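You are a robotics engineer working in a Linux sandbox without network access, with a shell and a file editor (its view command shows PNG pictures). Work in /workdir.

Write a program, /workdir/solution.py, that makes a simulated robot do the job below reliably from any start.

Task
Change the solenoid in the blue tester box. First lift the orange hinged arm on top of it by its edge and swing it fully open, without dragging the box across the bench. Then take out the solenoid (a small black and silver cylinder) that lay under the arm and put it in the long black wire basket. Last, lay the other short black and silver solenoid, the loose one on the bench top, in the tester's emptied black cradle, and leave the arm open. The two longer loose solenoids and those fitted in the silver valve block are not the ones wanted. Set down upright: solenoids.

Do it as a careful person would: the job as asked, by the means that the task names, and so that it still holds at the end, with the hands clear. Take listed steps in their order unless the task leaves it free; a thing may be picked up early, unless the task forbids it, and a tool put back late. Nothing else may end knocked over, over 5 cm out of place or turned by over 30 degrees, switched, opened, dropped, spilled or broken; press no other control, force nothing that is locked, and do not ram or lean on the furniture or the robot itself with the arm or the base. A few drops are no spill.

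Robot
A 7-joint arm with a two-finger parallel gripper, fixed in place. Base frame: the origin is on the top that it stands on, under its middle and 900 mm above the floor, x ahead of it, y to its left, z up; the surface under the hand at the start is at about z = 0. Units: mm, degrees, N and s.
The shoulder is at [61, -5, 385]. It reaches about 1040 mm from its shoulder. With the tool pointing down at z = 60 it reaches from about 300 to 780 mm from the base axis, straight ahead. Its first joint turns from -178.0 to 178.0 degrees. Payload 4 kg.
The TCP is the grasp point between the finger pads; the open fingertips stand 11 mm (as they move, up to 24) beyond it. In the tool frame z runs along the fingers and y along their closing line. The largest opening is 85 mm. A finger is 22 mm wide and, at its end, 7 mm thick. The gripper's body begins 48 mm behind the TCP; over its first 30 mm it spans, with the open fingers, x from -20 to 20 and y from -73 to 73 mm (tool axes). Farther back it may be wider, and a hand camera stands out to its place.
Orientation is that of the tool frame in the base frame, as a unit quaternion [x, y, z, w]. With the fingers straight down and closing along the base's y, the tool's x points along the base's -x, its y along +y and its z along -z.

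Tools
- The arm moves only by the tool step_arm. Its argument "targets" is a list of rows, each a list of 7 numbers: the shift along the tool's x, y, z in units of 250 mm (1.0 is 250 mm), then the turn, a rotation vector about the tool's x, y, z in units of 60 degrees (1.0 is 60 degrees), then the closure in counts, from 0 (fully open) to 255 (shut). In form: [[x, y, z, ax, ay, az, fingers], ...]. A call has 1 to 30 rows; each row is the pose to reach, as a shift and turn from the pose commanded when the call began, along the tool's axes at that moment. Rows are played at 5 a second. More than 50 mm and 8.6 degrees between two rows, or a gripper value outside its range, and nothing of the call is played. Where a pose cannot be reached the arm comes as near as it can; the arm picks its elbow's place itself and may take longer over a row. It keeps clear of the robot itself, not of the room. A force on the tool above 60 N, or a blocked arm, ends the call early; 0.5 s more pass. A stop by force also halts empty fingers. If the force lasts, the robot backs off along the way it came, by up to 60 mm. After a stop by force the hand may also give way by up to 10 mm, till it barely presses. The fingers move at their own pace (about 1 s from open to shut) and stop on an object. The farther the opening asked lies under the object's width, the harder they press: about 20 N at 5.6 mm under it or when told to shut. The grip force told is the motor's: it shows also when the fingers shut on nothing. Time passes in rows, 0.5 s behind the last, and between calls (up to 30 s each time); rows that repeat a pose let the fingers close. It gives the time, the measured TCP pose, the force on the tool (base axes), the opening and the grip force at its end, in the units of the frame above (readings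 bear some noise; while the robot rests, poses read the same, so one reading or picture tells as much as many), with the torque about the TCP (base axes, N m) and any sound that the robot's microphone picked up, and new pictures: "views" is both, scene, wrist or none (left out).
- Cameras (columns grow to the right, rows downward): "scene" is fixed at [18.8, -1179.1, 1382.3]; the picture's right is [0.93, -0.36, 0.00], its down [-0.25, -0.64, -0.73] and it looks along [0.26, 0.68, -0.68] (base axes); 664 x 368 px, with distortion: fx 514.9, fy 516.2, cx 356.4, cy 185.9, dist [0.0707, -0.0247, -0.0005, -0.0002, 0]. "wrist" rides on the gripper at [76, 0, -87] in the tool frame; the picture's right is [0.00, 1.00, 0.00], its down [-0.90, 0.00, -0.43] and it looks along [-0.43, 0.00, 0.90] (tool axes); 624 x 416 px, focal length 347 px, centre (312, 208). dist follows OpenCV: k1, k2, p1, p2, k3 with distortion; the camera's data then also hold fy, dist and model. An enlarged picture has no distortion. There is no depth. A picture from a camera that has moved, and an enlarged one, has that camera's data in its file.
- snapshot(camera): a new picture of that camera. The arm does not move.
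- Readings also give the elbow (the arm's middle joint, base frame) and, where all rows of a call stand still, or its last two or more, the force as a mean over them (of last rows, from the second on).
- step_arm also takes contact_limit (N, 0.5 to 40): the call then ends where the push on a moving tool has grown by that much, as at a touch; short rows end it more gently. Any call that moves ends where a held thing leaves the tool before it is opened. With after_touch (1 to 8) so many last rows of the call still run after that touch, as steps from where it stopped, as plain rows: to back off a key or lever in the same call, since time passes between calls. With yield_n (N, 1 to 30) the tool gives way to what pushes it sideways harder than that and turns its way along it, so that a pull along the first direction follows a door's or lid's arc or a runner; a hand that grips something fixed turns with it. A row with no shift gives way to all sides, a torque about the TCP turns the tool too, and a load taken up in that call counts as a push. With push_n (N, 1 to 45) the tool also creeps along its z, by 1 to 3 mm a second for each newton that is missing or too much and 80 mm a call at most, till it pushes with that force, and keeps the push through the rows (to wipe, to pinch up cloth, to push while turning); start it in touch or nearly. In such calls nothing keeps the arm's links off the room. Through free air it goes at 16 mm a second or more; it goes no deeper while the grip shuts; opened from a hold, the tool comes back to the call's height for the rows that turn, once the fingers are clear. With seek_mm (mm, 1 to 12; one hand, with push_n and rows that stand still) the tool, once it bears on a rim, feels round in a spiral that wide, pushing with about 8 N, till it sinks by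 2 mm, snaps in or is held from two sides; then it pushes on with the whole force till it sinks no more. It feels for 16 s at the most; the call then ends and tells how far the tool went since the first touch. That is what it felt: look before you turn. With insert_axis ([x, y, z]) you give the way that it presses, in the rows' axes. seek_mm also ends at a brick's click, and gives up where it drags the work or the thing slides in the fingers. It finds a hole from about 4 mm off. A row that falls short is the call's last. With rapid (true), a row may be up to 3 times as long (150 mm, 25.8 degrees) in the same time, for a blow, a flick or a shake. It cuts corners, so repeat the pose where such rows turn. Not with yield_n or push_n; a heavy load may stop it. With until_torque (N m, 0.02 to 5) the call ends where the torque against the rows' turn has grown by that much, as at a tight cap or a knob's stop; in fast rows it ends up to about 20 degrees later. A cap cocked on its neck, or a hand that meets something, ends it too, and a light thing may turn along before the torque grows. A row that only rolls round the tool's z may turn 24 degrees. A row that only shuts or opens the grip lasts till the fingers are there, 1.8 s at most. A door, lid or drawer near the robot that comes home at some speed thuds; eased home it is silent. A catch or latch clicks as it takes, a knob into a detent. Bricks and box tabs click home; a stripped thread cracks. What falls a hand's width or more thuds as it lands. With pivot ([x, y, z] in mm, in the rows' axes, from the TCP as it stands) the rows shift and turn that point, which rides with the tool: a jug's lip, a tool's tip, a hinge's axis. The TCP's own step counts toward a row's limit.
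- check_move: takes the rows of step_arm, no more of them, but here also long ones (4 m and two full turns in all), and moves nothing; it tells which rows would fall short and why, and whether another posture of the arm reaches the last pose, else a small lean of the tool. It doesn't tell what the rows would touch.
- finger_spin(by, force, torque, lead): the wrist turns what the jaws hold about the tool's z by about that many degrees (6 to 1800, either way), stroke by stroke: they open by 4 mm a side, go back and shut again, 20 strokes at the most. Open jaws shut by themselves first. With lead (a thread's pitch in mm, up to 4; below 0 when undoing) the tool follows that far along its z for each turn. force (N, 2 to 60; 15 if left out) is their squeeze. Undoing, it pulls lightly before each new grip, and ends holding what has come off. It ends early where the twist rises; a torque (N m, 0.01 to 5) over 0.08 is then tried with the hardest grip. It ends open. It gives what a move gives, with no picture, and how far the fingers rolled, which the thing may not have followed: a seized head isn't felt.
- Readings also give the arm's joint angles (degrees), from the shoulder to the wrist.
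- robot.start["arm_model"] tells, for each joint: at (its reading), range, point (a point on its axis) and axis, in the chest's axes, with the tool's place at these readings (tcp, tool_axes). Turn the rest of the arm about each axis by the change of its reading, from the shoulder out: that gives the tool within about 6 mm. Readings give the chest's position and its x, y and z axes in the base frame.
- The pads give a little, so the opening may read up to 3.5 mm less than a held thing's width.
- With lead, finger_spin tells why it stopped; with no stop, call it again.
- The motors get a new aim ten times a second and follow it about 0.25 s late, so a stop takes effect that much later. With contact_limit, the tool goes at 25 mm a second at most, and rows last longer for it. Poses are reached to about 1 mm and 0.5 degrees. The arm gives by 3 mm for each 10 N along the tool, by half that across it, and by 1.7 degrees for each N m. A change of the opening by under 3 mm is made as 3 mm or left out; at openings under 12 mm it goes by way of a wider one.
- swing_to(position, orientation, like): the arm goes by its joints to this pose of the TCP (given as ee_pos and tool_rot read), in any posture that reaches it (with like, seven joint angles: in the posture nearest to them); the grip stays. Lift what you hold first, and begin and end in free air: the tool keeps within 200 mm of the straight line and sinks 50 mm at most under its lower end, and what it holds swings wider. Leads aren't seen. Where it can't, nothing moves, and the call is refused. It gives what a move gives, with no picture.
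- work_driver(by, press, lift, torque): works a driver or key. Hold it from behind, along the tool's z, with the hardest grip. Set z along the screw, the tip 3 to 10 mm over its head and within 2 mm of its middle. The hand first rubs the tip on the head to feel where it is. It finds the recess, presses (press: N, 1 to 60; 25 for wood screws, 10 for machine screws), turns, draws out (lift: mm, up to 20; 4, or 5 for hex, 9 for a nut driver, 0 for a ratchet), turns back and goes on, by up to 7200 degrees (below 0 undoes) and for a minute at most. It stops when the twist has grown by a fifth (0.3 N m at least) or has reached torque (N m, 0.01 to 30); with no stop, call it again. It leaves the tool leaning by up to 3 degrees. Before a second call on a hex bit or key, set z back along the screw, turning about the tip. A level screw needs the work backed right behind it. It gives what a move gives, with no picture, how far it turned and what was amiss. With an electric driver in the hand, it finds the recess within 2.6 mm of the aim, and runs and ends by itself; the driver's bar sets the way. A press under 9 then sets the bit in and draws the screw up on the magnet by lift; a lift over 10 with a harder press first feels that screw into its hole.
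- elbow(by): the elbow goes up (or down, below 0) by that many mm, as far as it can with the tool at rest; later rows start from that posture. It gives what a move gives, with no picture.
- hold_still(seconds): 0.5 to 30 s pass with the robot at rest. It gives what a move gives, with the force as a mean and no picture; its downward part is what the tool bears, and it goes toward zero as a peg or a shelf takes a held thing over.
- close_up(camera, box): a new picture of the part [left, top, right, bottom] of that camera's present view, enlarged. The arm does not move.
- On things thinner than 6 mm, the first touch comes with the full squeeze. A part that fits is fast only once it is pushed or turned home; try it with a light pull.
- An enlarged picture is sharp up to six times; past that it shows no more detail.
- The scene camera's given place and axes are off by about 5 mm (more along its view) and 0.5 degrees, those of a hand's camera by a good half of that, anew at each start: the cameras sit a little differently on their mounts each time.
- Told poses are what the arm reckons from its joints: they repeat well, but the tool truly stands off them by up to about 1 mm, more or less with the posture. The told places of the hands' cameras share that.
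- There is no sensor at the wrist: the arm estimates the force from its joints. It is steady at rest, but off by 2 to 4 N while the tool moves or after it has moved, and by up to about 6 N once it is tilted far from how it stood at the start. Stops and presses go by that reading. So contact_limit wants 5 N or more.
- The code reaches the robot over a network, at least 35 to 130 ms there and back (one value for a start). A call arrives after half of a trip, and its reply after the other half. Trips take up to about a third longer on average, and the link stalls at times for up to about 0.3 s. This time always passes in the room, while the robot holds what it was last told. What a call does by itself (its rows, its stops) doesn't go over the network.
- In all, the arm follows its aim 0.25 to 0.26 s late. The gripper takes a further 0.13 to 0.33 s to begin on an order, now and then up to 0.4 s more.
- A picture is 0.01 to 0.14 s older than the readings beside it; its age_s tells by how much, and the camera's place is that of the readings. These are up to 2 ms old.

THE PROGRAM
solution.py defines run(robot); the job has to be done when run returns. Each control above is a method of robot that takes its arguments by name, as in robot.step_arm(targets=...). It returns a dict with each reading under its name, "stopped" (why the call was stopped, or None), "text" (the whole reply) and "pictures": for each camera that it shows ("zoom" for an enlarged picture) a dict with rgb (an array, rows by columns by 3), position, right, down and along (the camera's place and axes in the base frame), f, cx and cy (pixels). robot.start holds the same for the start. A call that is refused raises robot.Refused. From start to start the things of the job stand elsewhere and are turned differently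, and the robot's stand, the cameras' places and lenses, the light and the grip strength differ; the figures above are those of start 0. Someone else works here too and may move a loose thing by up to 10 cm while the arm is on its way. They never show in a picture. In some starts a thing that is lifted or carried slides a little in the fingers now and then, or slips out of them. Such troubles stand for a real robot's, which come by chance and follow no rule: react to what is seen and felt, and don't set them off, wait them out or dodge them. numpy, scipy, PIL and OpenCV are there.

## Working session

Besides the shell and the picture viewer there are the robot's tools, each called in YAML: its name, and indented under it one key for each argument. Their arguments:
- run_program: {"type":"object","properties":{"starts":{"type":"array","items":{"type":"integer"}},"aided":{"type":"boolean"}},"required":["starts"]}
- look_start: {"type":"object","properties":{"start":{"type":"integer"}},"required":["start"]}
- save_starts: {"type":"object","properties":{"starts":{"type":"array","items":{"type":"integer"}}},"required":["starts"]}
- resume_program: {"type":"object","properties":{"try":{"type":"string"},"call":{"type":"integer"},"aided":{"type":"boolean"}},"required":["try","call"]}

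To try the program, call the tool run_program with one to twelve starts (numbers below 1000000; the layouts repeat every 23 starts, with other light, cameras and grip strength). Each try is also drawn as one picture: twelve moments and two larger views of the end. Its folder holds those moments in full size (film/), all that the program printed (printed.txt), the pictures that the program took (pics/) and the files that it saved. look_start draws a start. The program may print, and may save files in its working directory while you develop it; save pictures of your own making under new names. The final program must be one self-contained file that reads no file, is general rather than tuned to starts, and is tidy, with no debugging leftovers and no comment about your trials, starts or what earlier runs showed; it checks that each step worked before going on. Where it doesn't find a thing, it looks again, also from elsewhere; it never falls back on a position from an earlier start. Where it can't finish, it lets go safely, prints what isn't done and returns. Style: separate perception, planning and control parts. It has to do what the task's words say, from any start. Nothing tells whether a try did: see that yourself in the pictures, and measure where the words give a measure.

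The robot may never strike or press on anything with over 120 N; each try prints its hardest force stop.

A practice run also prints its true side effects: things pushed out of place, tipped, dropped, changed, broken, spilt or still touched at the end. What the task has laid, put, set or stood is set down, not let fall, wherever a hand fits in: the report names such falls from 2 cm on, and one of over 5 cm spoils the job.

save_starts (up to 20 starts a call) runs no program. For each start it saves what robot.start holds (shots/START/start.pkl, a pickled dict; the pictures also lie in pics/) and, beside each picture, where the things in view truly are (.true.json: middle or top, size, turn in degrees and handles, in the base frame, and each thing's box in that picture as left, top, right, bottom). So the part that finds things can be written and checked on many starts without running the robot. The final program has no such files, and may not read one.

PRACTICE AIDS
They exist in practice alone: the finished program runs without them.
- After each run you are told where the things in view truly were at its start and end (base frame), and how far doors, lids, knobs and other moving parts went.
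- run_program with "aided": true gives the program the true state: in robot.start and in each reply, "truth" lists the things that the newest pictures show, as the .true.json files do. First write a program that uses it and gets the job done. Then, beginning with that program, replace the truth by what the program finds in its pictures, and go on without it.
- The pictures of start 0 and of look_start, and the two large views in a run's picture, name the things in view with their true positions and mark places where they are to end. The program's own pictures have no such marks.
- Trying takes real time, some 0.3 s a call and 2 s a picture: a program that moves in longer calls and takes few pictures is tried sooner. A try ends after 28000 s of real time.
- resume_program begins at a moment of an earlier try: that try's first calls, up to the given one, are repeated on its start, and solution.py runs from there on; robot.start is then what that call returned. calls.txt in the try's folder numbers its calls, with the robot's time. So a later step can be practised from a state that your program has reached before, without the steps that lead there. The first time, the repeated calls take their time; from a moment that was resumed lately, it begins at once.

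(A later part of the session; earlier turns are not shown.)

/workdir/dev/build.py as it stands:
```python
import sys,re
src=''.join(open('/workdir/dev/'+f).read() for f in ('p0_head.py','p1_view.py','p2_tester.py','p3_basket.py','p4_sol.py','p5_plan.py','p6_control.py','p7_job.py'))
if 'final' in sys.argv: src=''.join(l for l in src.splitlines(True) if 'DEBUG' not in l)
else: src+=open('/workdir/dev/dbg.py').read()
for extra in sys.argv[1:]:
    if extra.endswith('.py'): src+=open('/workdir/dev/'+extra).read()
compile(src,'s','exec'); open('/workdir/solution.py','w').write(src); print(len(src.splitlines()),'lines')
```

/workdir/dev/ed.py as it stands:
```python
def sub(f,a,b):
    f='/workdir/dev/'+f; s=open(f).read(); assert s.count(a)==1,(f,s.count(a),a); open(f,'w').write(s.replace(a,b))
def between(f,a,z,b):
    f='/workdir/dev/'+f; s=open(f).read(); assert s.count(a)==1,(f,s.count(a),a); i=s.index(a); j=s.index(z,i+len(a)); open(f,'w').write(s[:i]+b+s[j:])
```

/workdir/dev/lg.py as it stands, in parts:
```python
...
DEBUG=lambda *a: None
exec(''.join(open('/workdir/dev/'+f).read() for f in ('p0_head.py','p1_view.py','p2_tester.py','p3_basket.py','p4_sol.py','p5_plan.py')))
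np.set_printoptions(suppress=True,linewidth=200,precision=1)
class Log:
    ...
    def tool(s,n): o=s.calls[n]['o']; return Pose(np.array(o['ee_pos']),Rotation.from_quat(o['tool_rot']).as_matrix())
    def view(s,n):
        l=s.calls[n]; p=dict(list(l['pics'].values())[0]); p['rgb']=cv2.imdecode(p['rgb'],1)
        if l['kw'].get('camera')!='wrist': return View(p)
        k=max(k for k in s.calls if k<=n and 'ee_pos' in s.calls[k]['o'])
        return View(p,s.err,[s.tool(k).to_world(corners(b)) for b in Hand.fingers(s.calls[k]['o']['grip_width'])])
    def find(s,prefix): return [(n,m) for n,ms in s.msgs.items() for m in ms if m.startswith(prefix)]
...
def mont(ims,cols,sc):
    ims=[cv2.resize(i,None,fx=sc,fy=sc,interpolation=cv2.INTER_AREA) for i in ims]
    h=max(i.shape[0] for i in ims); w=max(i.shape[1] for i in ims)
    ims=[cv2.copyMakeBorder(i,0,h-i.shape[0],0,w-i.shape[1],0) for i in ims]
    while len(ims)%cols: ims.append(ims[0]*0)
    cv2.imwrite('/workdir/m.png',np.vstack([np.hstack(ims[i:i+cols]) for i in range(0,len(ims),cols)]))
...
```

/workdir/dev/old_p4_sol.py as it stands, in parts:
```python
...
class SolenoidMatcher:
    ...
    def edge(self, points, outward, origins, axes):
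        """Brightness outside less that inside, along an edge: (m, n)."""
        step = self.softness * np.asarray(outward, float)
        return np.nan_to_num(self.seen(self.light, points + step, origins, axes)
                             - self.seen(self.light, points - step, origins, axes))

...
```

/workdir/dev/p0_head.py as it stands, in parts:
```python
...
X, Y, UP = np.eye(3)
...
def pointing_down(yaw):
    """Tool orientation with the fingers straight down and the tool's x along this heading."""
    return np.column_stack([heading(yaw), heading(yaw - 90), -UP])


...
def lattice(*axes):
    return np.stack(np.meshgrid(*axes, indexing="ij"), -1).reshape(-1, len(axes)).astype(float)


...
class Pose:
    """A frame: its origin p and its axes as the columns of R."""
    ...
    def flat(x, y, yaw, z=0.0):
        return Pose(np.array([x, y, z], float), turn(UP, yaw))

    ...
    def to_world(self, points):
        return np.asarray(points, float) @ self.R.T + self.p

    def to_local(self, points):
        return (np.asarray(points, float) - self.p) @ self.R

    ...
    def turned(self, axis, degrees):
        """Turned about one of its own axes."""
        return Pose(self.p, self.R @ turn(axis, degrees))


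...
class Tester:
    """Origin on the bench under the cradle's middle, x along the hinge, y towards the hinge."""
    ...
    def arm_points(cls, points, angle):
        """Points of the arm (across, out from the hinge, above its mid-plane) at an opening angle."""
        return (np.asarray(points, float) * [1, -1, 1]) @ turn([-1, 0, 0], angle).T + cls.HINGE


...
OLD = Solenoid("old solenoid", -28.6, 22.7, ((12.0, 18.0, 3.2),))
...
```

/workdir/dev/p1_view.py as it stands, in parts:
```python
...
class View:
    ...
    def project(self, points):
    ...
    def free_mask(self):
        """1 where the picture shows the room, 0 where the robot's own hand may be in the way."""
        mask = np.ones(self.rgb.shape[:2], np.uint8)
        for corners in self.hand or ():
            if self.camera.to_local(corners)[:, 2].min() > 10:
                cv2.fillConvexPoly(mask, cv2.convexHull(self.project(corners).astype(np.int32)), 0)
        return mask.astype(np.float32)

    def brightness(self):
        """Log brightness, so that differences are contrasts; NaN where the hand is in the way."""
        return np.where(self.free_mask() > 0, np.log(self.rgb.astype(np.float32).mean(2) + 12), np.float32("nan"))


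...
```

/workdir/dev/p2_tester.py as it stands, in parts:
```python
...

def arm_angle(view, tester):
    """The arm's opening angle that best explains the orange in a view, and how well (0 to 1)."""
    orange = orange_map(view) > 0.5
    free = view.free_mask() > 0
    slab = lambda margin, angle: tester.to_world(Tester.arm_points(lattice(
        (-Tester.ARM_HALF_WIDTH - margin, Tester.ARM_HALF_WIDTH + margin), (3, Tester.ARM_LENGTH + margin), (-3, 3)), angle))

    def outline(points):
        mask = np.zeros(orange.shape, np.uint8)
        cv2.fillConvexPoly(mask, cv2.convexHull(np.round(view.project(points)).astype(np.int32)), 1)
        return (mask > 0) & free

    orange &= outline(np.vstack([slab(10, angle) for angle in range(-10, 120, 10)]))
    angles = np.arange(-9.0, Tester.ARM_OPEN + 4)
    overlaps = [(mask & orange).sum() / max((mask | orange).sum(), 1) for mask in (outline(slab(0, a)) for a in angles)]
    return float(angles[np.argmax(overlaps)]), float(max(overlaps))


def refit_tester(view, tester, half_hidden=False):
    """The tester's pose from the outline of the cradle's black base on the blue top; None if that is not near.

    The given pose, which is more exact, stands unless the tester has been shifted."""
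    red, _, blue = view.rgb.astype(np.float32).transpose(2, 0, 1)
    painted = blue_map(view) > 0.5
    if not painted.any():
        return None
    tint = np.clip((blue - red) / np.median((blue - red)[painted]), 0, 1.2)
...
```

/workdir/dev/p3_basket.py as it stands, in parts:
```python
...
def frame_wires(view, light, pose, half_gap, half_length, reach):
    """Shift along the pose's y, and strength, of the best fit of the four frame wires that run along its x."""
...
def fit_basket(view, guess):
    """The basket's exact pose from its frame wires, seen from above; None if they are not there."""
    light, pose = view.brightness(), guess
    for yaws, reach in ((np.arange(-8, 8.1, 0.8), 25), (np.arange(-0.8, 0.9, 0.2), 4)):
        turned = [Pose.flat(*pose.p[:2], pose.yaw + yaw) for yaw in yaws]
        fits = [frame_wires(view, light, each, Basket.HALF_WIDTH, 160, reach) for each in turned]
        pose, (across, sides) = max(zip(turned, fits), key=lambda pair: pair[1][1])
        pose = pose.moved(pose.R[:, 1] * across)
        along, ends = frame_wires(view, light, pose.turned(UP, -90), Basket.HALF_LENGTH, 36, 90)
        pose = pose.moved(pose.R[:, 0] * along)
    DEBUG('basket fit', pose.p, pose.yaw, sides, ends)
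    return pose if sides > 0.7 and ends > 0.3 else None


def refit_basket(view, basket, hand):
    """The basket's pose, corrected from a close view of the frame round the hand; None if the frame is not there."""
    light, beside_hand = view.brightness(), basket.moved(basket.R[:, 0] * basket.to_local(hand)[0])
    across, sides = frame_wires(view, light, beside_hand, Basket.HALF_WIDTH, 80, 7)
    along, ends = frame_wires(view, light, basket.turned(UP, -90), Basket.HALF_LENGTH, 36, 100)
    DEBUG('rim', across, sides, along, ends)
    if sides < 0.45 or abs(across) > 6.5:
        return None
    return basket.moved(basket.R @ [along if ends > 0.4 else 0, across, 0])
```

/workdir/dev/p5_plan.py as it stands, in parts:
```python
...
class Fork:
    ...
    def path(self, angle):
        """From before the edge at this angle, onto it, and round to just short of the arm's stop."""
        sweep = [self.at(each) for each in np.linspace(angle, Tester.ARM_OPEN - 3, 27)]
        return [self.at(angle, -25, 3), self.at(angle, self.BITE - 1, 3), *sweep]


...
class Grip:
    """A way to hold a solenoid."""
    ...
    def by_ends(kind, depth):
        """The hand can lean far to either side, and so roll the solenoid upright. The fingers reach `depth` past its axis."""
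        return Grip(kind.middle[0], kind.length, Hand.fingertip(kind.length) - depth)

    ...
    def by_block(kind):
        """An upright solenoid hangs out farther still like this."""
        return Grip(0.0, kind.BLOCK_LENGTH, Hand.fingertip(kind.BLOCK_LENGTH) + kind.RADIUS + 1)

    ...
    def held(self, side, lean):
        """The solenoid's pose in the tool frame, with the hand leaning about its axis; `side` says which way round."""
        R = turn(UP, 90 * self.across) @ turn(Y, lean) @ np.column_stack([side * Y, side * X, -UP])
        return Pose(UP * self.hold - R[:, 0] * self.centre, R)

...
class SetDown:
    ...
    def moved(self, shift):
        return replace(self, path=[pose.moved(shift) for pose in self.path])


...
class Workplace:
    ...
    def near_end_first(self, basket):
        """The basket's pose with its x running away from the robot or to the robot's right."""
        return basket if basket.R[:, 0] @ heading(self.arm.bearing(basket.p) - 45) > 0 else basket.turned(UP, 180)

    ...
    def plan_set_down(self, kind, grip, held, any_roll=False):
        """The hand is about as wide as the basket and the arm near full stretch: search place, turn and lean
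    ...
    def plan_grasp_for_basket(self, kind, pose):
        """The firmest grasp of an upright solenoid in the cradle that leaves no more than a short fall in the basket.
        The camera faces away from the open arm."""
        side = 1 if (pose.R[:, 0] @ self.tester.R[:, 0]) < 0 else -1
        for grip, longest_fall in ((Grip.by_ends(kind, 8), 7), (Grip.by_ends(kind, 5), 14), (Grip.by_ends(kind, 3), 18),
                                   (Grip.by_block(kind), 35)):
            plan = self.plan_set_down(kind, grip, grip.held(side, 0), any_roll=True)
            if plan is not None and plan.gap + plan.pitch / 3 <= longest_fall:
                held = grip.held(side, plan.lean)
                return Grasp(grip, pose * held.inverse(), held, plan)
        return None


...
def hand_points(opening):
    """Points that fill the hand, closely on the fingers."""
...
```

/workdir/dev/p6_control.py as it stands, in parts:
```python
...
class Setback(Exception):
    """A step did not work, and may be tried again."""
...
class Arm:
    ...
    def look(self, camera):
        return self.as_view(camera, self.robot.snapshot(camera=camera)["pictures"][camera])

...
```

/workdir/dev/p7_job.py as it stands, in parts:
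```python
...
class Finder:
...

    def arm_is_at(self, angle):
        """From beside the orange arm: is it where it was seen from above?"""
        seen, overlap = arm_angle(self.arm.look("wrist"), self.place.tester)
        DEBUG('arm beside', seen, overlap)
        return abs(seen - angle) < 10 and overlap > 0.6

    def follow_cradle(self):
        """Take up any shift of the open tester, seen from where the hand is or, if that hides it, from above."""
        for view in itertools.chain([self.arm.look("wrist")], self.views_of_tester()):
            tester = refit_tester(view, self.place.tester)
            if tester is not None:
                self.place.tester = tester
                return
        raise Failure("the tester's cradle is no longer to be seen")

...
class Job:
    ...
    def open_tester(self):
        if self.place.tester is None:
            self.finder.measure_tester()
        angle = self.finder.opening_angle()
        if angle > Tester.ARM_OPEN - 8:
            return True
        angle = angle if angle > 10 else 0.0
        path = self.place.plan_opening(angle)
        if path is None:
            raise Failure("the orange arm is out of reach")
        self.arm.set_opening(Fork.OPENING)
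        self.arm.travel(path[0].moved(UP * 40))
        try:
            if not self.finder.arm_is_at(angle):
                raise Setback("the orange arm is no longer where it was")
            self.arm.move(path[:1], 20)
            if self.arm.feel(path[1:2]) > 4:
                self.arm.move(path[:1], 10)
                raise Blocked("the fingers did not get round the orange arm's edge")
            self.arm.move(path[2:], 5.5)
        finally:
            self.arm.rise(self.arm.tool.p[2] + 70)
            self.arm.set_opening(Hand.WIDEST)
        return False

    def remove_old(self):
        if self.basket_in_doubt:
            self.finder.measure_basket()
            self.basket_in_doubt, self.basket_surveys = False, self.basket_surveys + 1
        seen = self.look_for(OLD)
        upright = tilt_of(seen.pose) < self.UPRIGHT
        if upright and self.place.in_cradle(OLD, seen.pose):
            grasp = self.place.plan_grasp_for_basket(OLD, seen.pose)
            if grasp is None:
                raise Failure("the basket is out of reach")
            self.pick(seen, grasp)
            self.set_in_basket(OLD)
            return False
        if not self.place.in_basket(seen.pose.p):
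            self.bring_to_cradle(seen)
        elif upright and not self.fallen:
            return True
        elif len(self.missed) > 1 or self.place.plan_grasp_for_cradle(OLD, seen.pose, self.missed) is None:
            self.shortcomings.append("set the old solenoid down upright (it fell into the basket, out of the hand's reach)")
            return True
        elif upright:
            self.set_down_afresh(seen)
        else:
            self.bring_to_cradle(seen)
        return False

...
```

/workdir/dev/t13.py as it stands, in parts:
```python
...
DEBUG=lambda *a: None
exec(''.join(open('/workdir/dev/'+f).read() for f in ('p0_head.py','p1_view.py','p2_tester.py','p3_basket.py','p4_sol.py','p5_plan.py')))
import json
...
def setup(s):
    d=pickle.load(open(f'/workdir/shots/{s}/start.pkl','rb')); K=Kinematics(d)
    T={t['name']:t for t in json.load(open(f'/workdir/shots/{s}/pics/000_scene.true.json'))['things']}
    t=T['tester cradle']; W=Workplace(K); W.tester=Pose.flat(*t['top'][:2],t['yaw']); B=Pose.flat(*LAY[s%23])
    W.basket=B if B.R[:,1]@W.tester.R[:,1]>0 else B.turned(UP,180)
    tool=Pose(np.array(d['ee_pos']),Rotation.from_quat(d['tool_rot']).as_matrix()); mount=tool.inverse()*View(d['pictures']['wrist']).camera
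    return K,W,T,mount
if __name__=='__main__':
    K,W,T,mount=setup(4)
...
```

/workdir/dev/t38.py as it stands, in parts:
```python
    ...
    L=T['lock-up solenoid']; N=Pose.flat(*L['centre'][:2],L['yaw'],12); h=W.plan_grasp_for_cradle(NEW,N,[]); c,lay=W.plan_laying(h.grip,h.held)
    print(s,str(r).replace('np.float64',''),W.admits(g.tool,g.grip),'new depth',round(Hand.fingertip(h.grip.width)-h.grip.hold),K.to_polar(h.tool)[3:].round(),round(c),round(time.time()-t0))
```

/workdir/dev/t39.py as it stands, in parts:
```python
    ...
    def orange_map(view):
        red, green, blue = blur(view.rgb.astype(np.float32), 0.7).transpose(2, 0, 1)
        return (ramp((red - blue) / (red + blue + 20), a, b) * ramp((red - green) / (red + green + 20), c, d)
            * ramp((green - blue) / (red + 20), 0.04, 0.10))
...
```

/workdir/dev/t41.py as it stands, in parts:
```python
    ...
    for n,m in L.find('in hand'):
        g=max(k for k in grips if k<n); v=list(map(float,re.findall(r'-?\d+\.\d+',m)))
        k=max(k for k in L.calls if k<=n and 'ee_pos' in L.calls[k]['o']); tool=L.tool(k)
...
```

```bash
cd /workdir; cat runs/021*/debug.txt | grep -v truth | cut -c1-130
```

```text
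  #1 t=None snapshot wrist
before spare solenoid [825.0 -32.0 29.0] -63.0 1 [13.0 45.0]
before mesh basket [875.0 -100.0 72.0] 120.0 0 [0.0 145.0]
before [823.7 -33.2 42.8] [0.7 0.3 0.3] [0.0 0.2 0.1] 50.7
down0 spare solenoid [825.0 -32.0 28.0] -63.0 1 [12.0 44.0]
down0 mesh basket [875.0 -100.0 72.0] 120.0 0 [0.0 145.0]
down0 [823.4 -33.0 41.7] [1.0 1.4 1.7] [-0.1 0.2 0.0] 50.7
stop stopped in row 2: the force on the tool changed by as much a [823.6 -32.8 41.7] [0.4 0.2 1.1]
down1 spare solenoid [825.0 -32.0 28.0] -63.0 1 [12.0 44.0]
down1 mesh basket [875.0 -100.0 72.0] 120.0 0 [0.0 145.0]
down1 [823.6 -32.8 41.7] [0.4 0.2 1.1] [0.0 0.1 -0.0] 50.7
  #5 t=None snapshot scene
open spare solenoid [825.0 -32.0 19.0] -61.0 0 [4.0 35.0]
open mesh basket [875.0 -100.0 72.0] 120.0 0 [0.0 145.0]
open [823.7 -32.8 41.7] [0.7 0.8 1.1] [-0.1 0.2 -0.0] 65.1
up spare solenoid [825.0 -32.0 19.0] -61.0 0 [4.0 35.0]
up mesh basket [875.0 -100.0 72.0] 120.0 0 [0.0 145.0]
up [824.1 -33.5 71.4] [0.0 0.3 0.5] [-0.1 0.2 -0.1] 65.1
```

```bash
cd /workdir/dev; export OMP_NUM_THREADS=1 OPENBLAS_NUM_THREADS=1; cat > t42.py <<'E'
import sys,time
src=open('t13.py').read().replace("open('/workdir/dev/'+f).read()","open('/workdir/dev/'+f).read().replace('@ pointing_down(-90)','@ pointing_down(90)').replace('([-80, -10, 0, -3, 2], [-75, 10, 0, -12, 14])','([-80, 15, 0, -3, 6], [-75, 25, 0, -12, 14], [-80,0,0,0,0])').replace(\"DEBUG('set-down'\",\"LAST.append(best_row); DEBUG('set-down'\")")
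LAST=[]; exec(src.split("if __name__")[0])
for s in range(int(sys.argv[1]),23,2):
    K,W,T,mount=setup(s); W.basket=W.near_end_first(W.basket); r=[]
    for grip in (Grip.by_ends(OLD,8),Grip.by_ends(OLD,5)):
        p=W.plan_set_down(OLD,grip,grip.held(-1,0),any_roll=True)
        r.append(p and (round(p.gap,1),LAST[-1].round(),'wall',round(max(W.tester.to_local(t.to_world(hand_points(65)))[:,1].max() for t in p.path))))
    print(s,str(r).replace('np.float64','').replace('array',''))
E
(timeout 300 python t42.py 0 > o1.txt 2>&1 & timeout 300 python t42.py 1 > o2.txt 2>&1; wait); cat o1.txt o2.txt | sort -n
cd /workdir; for d in runs/0{0,1}*; do [ -f $d/debug.txt ] && awk -v d=$(basename $d) '/^grip /{g=$2; n[g<20?"block":(g<52.5?"oldends":"newends")]++} /SETBACK the solenoid slipped/{s=s" "g} END{if(n["block"]||s!="") print d,"block",n["block"]+0,"old",n["oldends"]+0,"new",n["newends"]+0,"slips:",s}' $d/debug.txt; done
```

```text
0 [((3.9), ([-78.,  27.,  -1.,   0.,   8.]), 'wall', 152), ((1.0), ([-84.,  27.,  -1.,   0.,   8.]), 'wall', 148)]
1 [((15.2), ([-89.,  -5.,   0.,   0.,  11.]), 'wall', 256), ((11.6), ([-85.,  -6.,   0.,   1.,  10.]), 'wall', 256)]
2 [((20.7), ([-80.,  -1.,  -0.,  -7.,  14.]), 'wall', 257), ((8.9), ([-65.,  28.,   3., -18.,   7.]), 'wall', 297)]
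3 [((24.3), ([-61.,  -6.,  -0., -17.,  11.]), 'wall', 234), ((25.8), ([-64.,  -7.,  -2., -18.,  11.]), 'wall', 233)]
4 [((10.6), ([-81.,  18.,   1., -15.,   3.]), 'wall', 204), ((7.8), ([-87.,  19.,   3., -11.,   4.]), 'wall', 203)]
5 [((14.8), ([-70.,  -6.,   1.,  -0.,  11.]), 'wall', 274), ((11.6), ([-85.,  -6.,  -0.,   0.,  11.]), 'wall', 274)]
6 [((34.2), ([-83.,  16.,   0.,   0.,  26.]), 'wall', 219), ((31.4), ([-86.,  18.,   0.,   0.,  26.]), 'wall', 220)]
7 [((6.0), ([-80.,  20.,   4.,  -6.,   4.]), 'wall', 184), ((4.2), ([-86.,  15.,   3.,  -7.,   2.]), 'wall', 182)]
8 [((64.4), ([-94.,  26.,  -7.,  -0.,  34.]), 'wall', 271), ((60.4), ([-95.,  26.,  -8.,  -1.,  32.]), 'wall', 275)]
9 [((9.9), ([-75.,  21.,   5., -15.,   3.]), 'wall', 210), ((6.9), ([-83.,  17.,   9., -12.,   1.]), 'wall', 207)]
10 [((5.2), ([-101.,   21.,    5.,   -0.,    5.]), 'wall', 264), ((2.3), ([-74.,  27.,  -3.,  -2.,   7.]), 'wall', 265)]
11 [((14.6), ([-76.,  -7.,  -0.,  -0.,  11.]), 'wall', 279), ((11.7), ([-78.,  -7.,  -1.,  -0.,  10.]), 'wall', 279)]
12 [((5.2), ([-101.,   21.,    5.,   -0.,    5.]), 'wall', 208), ((2.3), ([-74.,  27.,  -3.,  -2.,   7.]), 'wall', 204)]
13 [((11.0), ([-79.,  18.,   6., -14.,   2.]), 'wall', 205), ((7.6), ([-77.,  15.,   3., -14.,   1.]), 'wall', 206)]
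14 [((16.2), ([-86.,  -3.,  -1.,   0.,  13.]), 'wall', 263), ((13.3), ([-83.,  -2.,  -0.,   0.,  13.]), 'wall', 262)]
15 [((14.7), ([-82.,  -7.,   0.,  -0.,  10.]), 'wall', 248), ((11.6), ([-91.,  -6.,   0.,  -0.,  11.]), 'wall', 250)]
16 [((15.8), ([-90.,  -4.,  -0.,  -0.,  12.]), 'wall', 290), ((14.5), ([-82.,  -1.,  -0.,  -1.,  14.]), 'wall', 288)]
17 [((67.2), ([-96.,  23., -11.,  -0.,  31.]), 'wall', 276), ((58.9), ([-94.,  26.,  -9.,  -1.,  32.]), 'wall', 277)]
18 [((31.0), ([-60.,  -3.,   0., -20.,  13.]), 'wall', 230), ((47.3), ([-85.,  15.,  -9.,  -9.,  24.]), 'wall', 224)]
19 [((17.8), ([-75.,  -0.,   0.,  -0.,  14.]), 'wall', 222), ((14.9), ([-78.,   1.,  -0.,  -0.,  14.]), 'wall', 224)]
20 [((3.9), ([-85.,  27.,  -1.,   0.,   8.]), 'wall', 200), ((1.2), ([-80.,  26.,   0.,  -0.,   7.]), 'wall', 199)]
21 [((7.9), ([-69.,  20.,  -6.,  -7.,   5.]), 'wall', 292), None]
22 [((14.4), ([-75.,  21.,   5., -15.,   1.]), 'wall', 123), ((7.9), ([-81.,   9.,  -1., -14.,  -0.]), 'wall', 116)]
013_start3 block 1 old 0 new 0 slips: 
015_start0 block 0 old 1 new 4 slips:  54.0 54.0
015_start10 block 0 old 2 new 1 slips:  50.7
015_start3 block 1 old 0 new 1 slips: 
015_start7 block 0 old 2 new 2 slips:  51.1 54.0 54.0
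016_start8 block 1 old 0 new 1 slips: 
017_start10 block 0 old 7 new 1 slips:  50.7 50.7 51.1 50.7
017_start11 block 1 old 0 new 1 slips: 
017_start14 block 1 old 0 new 1 slips: 
017_start16 block 1 old 0 new 1 slips: 
017_start18 block 1 old 0 new 2 slips:  53.9
017_start19 block 1 old 0 new 1 slips: 
017_start6 block 1 old 0 new 1 slips: 
018_start16 block 0 old 1 new 4 slips:  54.1 54.1
018_start17 block 1 old 0 new 1 slips: 
018_start3 block 0 old 1 new 4 slips:  54.0 54.0
019_start98 block 3 old 0 new 1 slips: 
```

```bash
cd /workdir/dev; export OMP_NUM_THREADS=1 OPENBLAS_NUM_THREADS=1; cat > /tmp/e.py <<'E'
import sys; sys.path.insert(0,'/workdir/dev')
from ed import *
sub('p5_plan.py','''((Grip.by_ends(kind, 8), 7), (Grip.by_ends(kind, 5), 14), (Grip.by_ends(kind, 3), 18),
                                   (Grip.by_block(kind), 35)):''','''((Grip.by_ends(kind, 8), 4.5), (Grip.by_ends(kind, 5), 5.5), (Grip.by_block(kind), 35)):''')
E
python /tmp/e.py; cat > t43.py <<'E'
from lg import *
L=Log('019_start113'); v=L.view(22); o=orange_map(v)
im=np.ascontiguousarray(v.rgb[:,:,::-1]); im2=cv2.cvtColor((o*255).astype(np.uint8),8)
for a,c in ((81,(0,0,255)),(106,(0,255,0))):
    P=L.tester.to_world(Tester.arm_points(lattice((-45,45),(3,81),(-3,3)),a))
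    for i in (im,im2): cv2.polylines(i,[cv2.convexHull(v.project(P).astype(np.int32))],True,c,1)
print(v.rgb[255:340:6,300]); mont([im[200:380,200:430],im2[200:380,200:430]],2,2.4)
E
python t43.py; cat t39.py
```

```text
[[255 197 127]
 [250 190 123]
 [254 196 128]
 [255 197 131]
 [252 190 130]
 [253 191 133]
 [255 196 138]
 [250 192 135]
 [255 198 145]
 [255 230 179]
 [208 183 165]
 [255 247 216]
 [204 184 167]
 [240 188 152]
 [253 203 164]]
from lg import *
import lg,os
def mk(a,b,c,d):
    def orange_map(view):
        red, green, blue = blur(view.rgb.astype(np.float32), 0.7).transpose(2, 0, 1)
        return (ramp((red - blue) / (red + blue + 20), a, b) * ramp((red - green) / (red + green + 20), c, d)
            * ramp((green - blue) / (red + 20), 0.04, 0.10))
    return orange_map
Ls=[Log(os.path.basename(r)) for r in sorted(glob.glob('/workdir/runs/01[5-7]_*'))]
for th in ((.22,.36,.10,.18),(.16,.26,.07,.12),(.13,.22,.05,.10)):
    lg.orange_map=mk(*th); print(th)
    out=[]
    for L in Ls:
        r=[]
        for n,m in L.find('arm ')[:3]:
            a,o=arm_angle(L.view(n),L.tester); r.append(f'{a:.0f}/{o*100:.0f}')
        ns=[n for n,c in L.calls.items() if c['name']=='close_up'][:3]
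        t,e,mis=calibrate_on_tester([L.view(n).picture for n in ns],L.tester)
        out.append(L.name[9:]+': '+' '.join(r)+f' {e[2]:.1f} {mis:.2f}')
    print(' | '.join(out))
    errs=[]
    for s in range(40):
        d=pickle.load(open(f'/workdir/shots/{s}/start.pkl','rb')); T={t['name']:t for t in json.load(open(f'/workdir/shots/{s}/pics/000_scene.true.json'))['things']}
        p=find_tester(View(d['pictures']['scene'])); errs.append(-1 if p is None else round(np.linalg.norm(p.p[:2]-T['tester cradle']['top'][:2])))
    print(errs)
```

View /workdir/m.png

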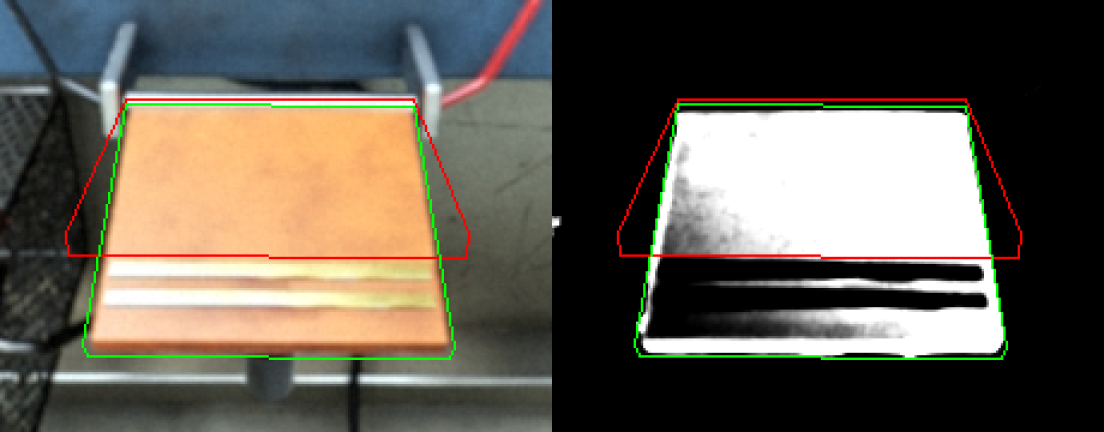

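```bash
cd /workdir/dev; export OMP_NUM_THREADS=1 OPENBLAS_NUM_THREADS=1; cat > /tmp/e.py <<'E'
import sys; sys.path.insert(0,'/workdir/dev')
from ed import *
between('p2_tester.py','def arm_angle(','def refit_tester(','''def arm_angle(view, tester):
    """The arm's opening angle that best explains the orange in a view, and how well (0 to 1)."""
    free = view.free_mask() > 0
    slab = lambda margin, angle: view.project(tester.to_world(Tester.arm_points(lattice(
        (-Tester.ARM_HALF_WIDTH - margin, Tester.ARM_HALF_WIDTH + margin), (3, Tester.ARM_LENGTH + margin), (-3, 3)), angle)))

    def filled(pixels):
        mask = np.zeros(free.shape, np.uint8)
        cv2.fillConvexPoly(mask, cv2.convexHull(np.round(pixels).astype(np.int32)), 1)
        return (mask > 0) & free

    swept = filled(np.vstack([slab(10, angle) for angle in range(-10, 120, 10)]))
    count, labels, stats, _ = cv2.connectedComponentsWithStats(((orange_map(view) > 0.5) & swept).astype(np.uint8))
    if count < 2:
        return 0.0, 0.0
    areas = stats[1:, cv2.CC_STAT_AREA]
    patches = np.isin(labels, 1 + np.flatnonzero(areas > 0.04 * areas.max()))
    orange = filled(np.argwhere(patches)[:, ::-1])  # glare and the contact strips leave holes in it
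    angles = np.arange(-9.0, Tester.ARM_OPEN + 4)
    overlaps = [(mask & orange).sum() / (mask | orange).sum() for mask in (filled(slab(0, angle)) for angle in angles)]
    return float(angles[np.argmax(overlaps)]), float(max(overlaps))


''')
between('p7_job.py','    def arm_is_at(','    def follow_cradle(','''    def angle_from_beside(self):
        """Of the orange arm, with the hand close to its edge."""
        angle, overlap = arm_angle(self.arm.look("wrist"), self.place.tester)
        DEBUG('arm beside', angle, overlap)
        if overlap < 0.6:
            raise Setback("the orange arm is no longer where it was")
        return angle

''')
sub('p7_job.py','''            if not self.finder.arm_is_at(angle):
                raise Setback("the orange arm is no longer where it was")
''','''            closer = self.finder.angle_from_beside()
            if closer > Tester.ARM_OPEN - 6:
                return True
            if abs(closer - angle) > 10:
                raise Setback("the orange arm is no longer at the angle it had")
''')
E
python /tmp/e.py; cat > t44.py <<'E'
from lg import *
import os
for r in sorted(glob.glob('/workdir/runs/01[5-9]_*')):
    L=Log(os.path.basename(r)); out=[]
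    for n,m in L.find('arm ')[:7]:
        a,o=arm_angle(L.view(n),L.tester); out.append(f'{a:.0f}/{o*100:.0f}')
    print(L.name[9:],*out,end=' | ')
E
timeout 550 python t44.py
```

```text
0 1/96 2/94 105/96 106/96 | 10 2/98 2/95 108/95 107/95 | 3 2/96 2/92 104/94 102/94 | 7 2/96 2/95 102/96 102/60 | 1 -1/98 1/96 108/97 108/97 | 13 0/98 2/93 105/97 105/97 | 2 0/99 2/96 103/96 103/97 | 4 -2/97 1/94 104/97 102/97 | 7 1/98 2/95 105/97 107/97 | 8 0/97 2/96 109/97 108/97 | 0 1/98 2/96 107/96 108/96 | 10 2/99 2/96 108/97 109/97 | 11 1/98 2/94 109/97 109/97 | 14 0/98 2/93 106/96 105/96 | 16 -2/97 2/95 109/98 108/98 | 18 -2/97 1/96 106/96 108/96 | 19 2/98 2/97 108/97 109/98 | 6 -2/98 2/94 106/95 106/96 106/96 106/94 106/95 | 11 1/98 2/94 107/97 108/97 | 16 1/98 2/94 109/97 108/97 | 17 1/98 2/96 108/97 107/97 | 19 1/98 2/96 107/97 106/97 | 3 -1/97 1/94 104/97 104/97 | 33 0/98 2/97 108/97 105/97 | 101 0/97 2/95 100/94 104/94 | 104 -1/97 1/94 104/97 108/97 | 107 1/98 0/98 105/97 108/98 | 112 1/97 2/93 106/97 105/97 | 113 -3/96 1/95 106/97 106/95 108/97 106/94 109/95 | 114 -1/97 2/97 109/97 109/96 | 97 0/98 2/96 109/97 108/97 | 98 0/98 2/97 107/96 106/96 | 
```

```bash
cd /workdir/dev; export OMP_NUM_THREADS=1 OPENBLAS_NUM_THREADS=1; cat > t45.py <<'E'
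from lg import *
L=Log('015_start7'); n=L.find('arm ')[3][0]; v=L.view(n); o=orange_map(v)
mont([np.ascontiguousarray(v.rgb[:,:,::-1]),cv2.cvtColor((o*255).astype(np.uint8),8)],2,0.9)
E
python t45.py
```

```text
(no output)
```

View /workdir/m.png

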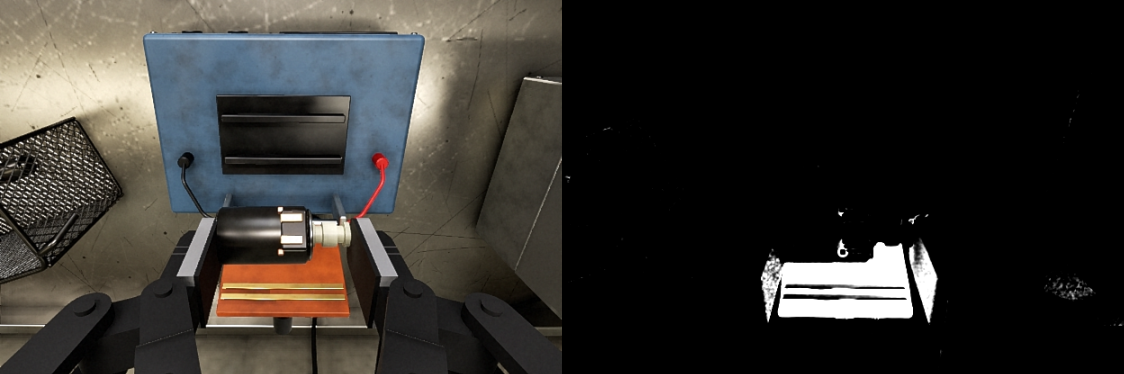

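```bash
cd /workdir/dev; export OMP_NUM_THREADS=1 OPENBLAS_NUM_THREADS=1; cat > /tmp/e.py <<'E'
import sys; sys.path.insert(0,'/workdir/dev')
from ed import *
between('p2_tester.py','    orange = filled(np.argwhere','    return float(angles[np','''    whole = filled(np.argwhere(patches)[:, ::-1])  # glare and the contact strips leave holes in the orange
    angles = np.arange(-9.0, Tester.ARM_OPEN + 4)
    overlaps = [max((mask & orange).sum() / (mask | orange).sum() for orange in (patches, whole))
                for mask in (filled(slab(0, angle)) for angle in angles)]
''')
E
python /tmp/e.py; cat > t46.py <<'E'
from lg import *
import os,re
for r in sorted(glob.glob('/workdir/runs/01[7-9]_*')):
    L=Log(os.path.basename(r)); n,m=L.find('rim ')[0]; b=list(map(float,re.findall(r'-?\d+\.\d+',[x for k,x in L.find('basket fit') if k<n][-1])))
    B=Pose.flat(b[0],b[1],b[3]); B=B if B.R[:,1]@L.tester.R[:,1]>0 else B.turned(UP,180); v=L.view(n); k=max(k for k in L.calls if k<=n and 'ee_pos' in L.calls[k]['o'])
    f=lambda B: frame_wires(v,v.brightness(),B.moved(B.R[:,0]*B.to_local(L.tool(k).p)[0]),48.5,80,7)
    fs=[f(B.moved(B.R[:,1]*d).turned(UP,a)) for d in (-60,-40,-25,-15,15,25,40,60) for a in (0,5)]
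    print(L.name[9:],'%.1f %.2f'%f(B),'false',np.sort([round(x[1]*100) if abs(x[0])<6.5 else 0 for x in fs])[-3:],end=' | ')
E
timeout 550 python t46.py
```

```text
0 -1.5 0.62 false [29 36 39] | Traceback (most recent call last):
  File "/workdir/dev/t46.py", line 4, in <module>
    L=Log(os.path.basename(r)); n,m=L.find('rim ')[0]; b=list(map(float,re.findall(r'-?\d+\.\d+',[x for k,x in L.find('basket fit') if k<n][-1])))
                                    ~~~~~~~~~~~~~~^^^
IndexError: list index out of range
```

```bash
cd /workdir/dev; export OMP_NUM_THREADS=1 OPENBLAS_NUM_THREADS=1; sed -i "s/L=Log(os.path.basename(r)); n,m=/L=Log(os.path.basename(r))\n    if not L.find('rim '): continue\n    n,m=/" t46.py; timeout 550 python t46.py; grep -H '^rim' ../runs/01[6-9]*/debug.txt | awk '{printf "%s/%s ", $2,$3}'
```

```text
0 -1.5 0.62 false [29 36 39] | 11 -2.0 0.99 false [34 35 40] | 14 -3.0 0.95 false [34 45 48] | 16 -1.5 0.85 false [34 36 53] | 18 -1.5 0.75 false [35 38 44] | 19 -2.5 0.99 false [36 37 50] | 6 -2.0 0.54 false [25 34 34] | 11 -2.5 0.84 false [28 33 38] | 16 -2.5 0.88 false [37 53 66] | 17 -3.0 0.91 false [42 49 65] | 19 -2.5 0.91 false [37 48 49] | 3 -2.0 1.03 false [34 46 49] | 33 -2.0 0.71 false [30 38 38] | 101 -0.5 0.92 false [33 43 49] | 104 -2.0 1.01 false [40 40 40] | 107 -2.5 0.91 false [32 35 35] | 112 -3.0 0.59 false [25 37 37] | 113 0.0 0.68 false [29 31 35] | 114 -2.5 0.90 false [32 33 45] | 97 -2.0 0.89 false [31 42 42] | 98 -2.5 0.43 false [20 21 32] | -2.50/1.01 -2.50/1.03 -2.00/1.11 -1.50/0.87 -0.50/0.87 -1.50/0.81 0.00/0.72 -1.50/0.89 -0.50/1.01 -1.50/0.62 0.00/0.63 -2.00/0.99 0.00/1.00 -3.00/0.95 0.00/1.04 -1.50/0.85 -1.50/0.75 -2.50/0.98 -2.00/0.55 0.00/0.77 -2.00/0.85 -0.50/0.93 -0.50/0.88 -2.50/0.88 0.50/0.89 -3.00/0.92 -2.50/0.95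 -2.00/1.02 0.00/1.07 -2.00/0.71 0.00/0.62 -1.00/0.91 0.00/0.90 -1.50/1.01 -2.50/0.91 -3.00/0.58 0.00/0.67 -2.50/0.90 -2.00/0.91 0.00/0.86 -3.00/0.41 -2.50/0.42 -4.50/0.38 
```

```bash
cd /workdir/dev; cat > /tmp/e.py <<'E'
import sys; sys.path.insert(0,'/workdir/dev')
from ed import *
sub('p3_basket.py','''    if sides < 0.45 or abs(across) > 6.5:
        return None
    return basket.moved(basket.R @ [along if ends > 0.4 else 0, across, 0])
''','''    ends_seen = ends > 0.4
    if sides < (0.33 if ends_seen and abs(along) < 6 else 0.45) or abs(across) > 6.5:
        return None
    return basket.moved(basket.R @ [along if ends_seen else 0, across, 0])
''')
sub('p7_job.py','(it fell into the basket, out of the hand\'s reach)','(it lies in the basket where the hand cannot take it)')
E
python /tmp/e.py; python build.py
```

```text
2013 lines
```

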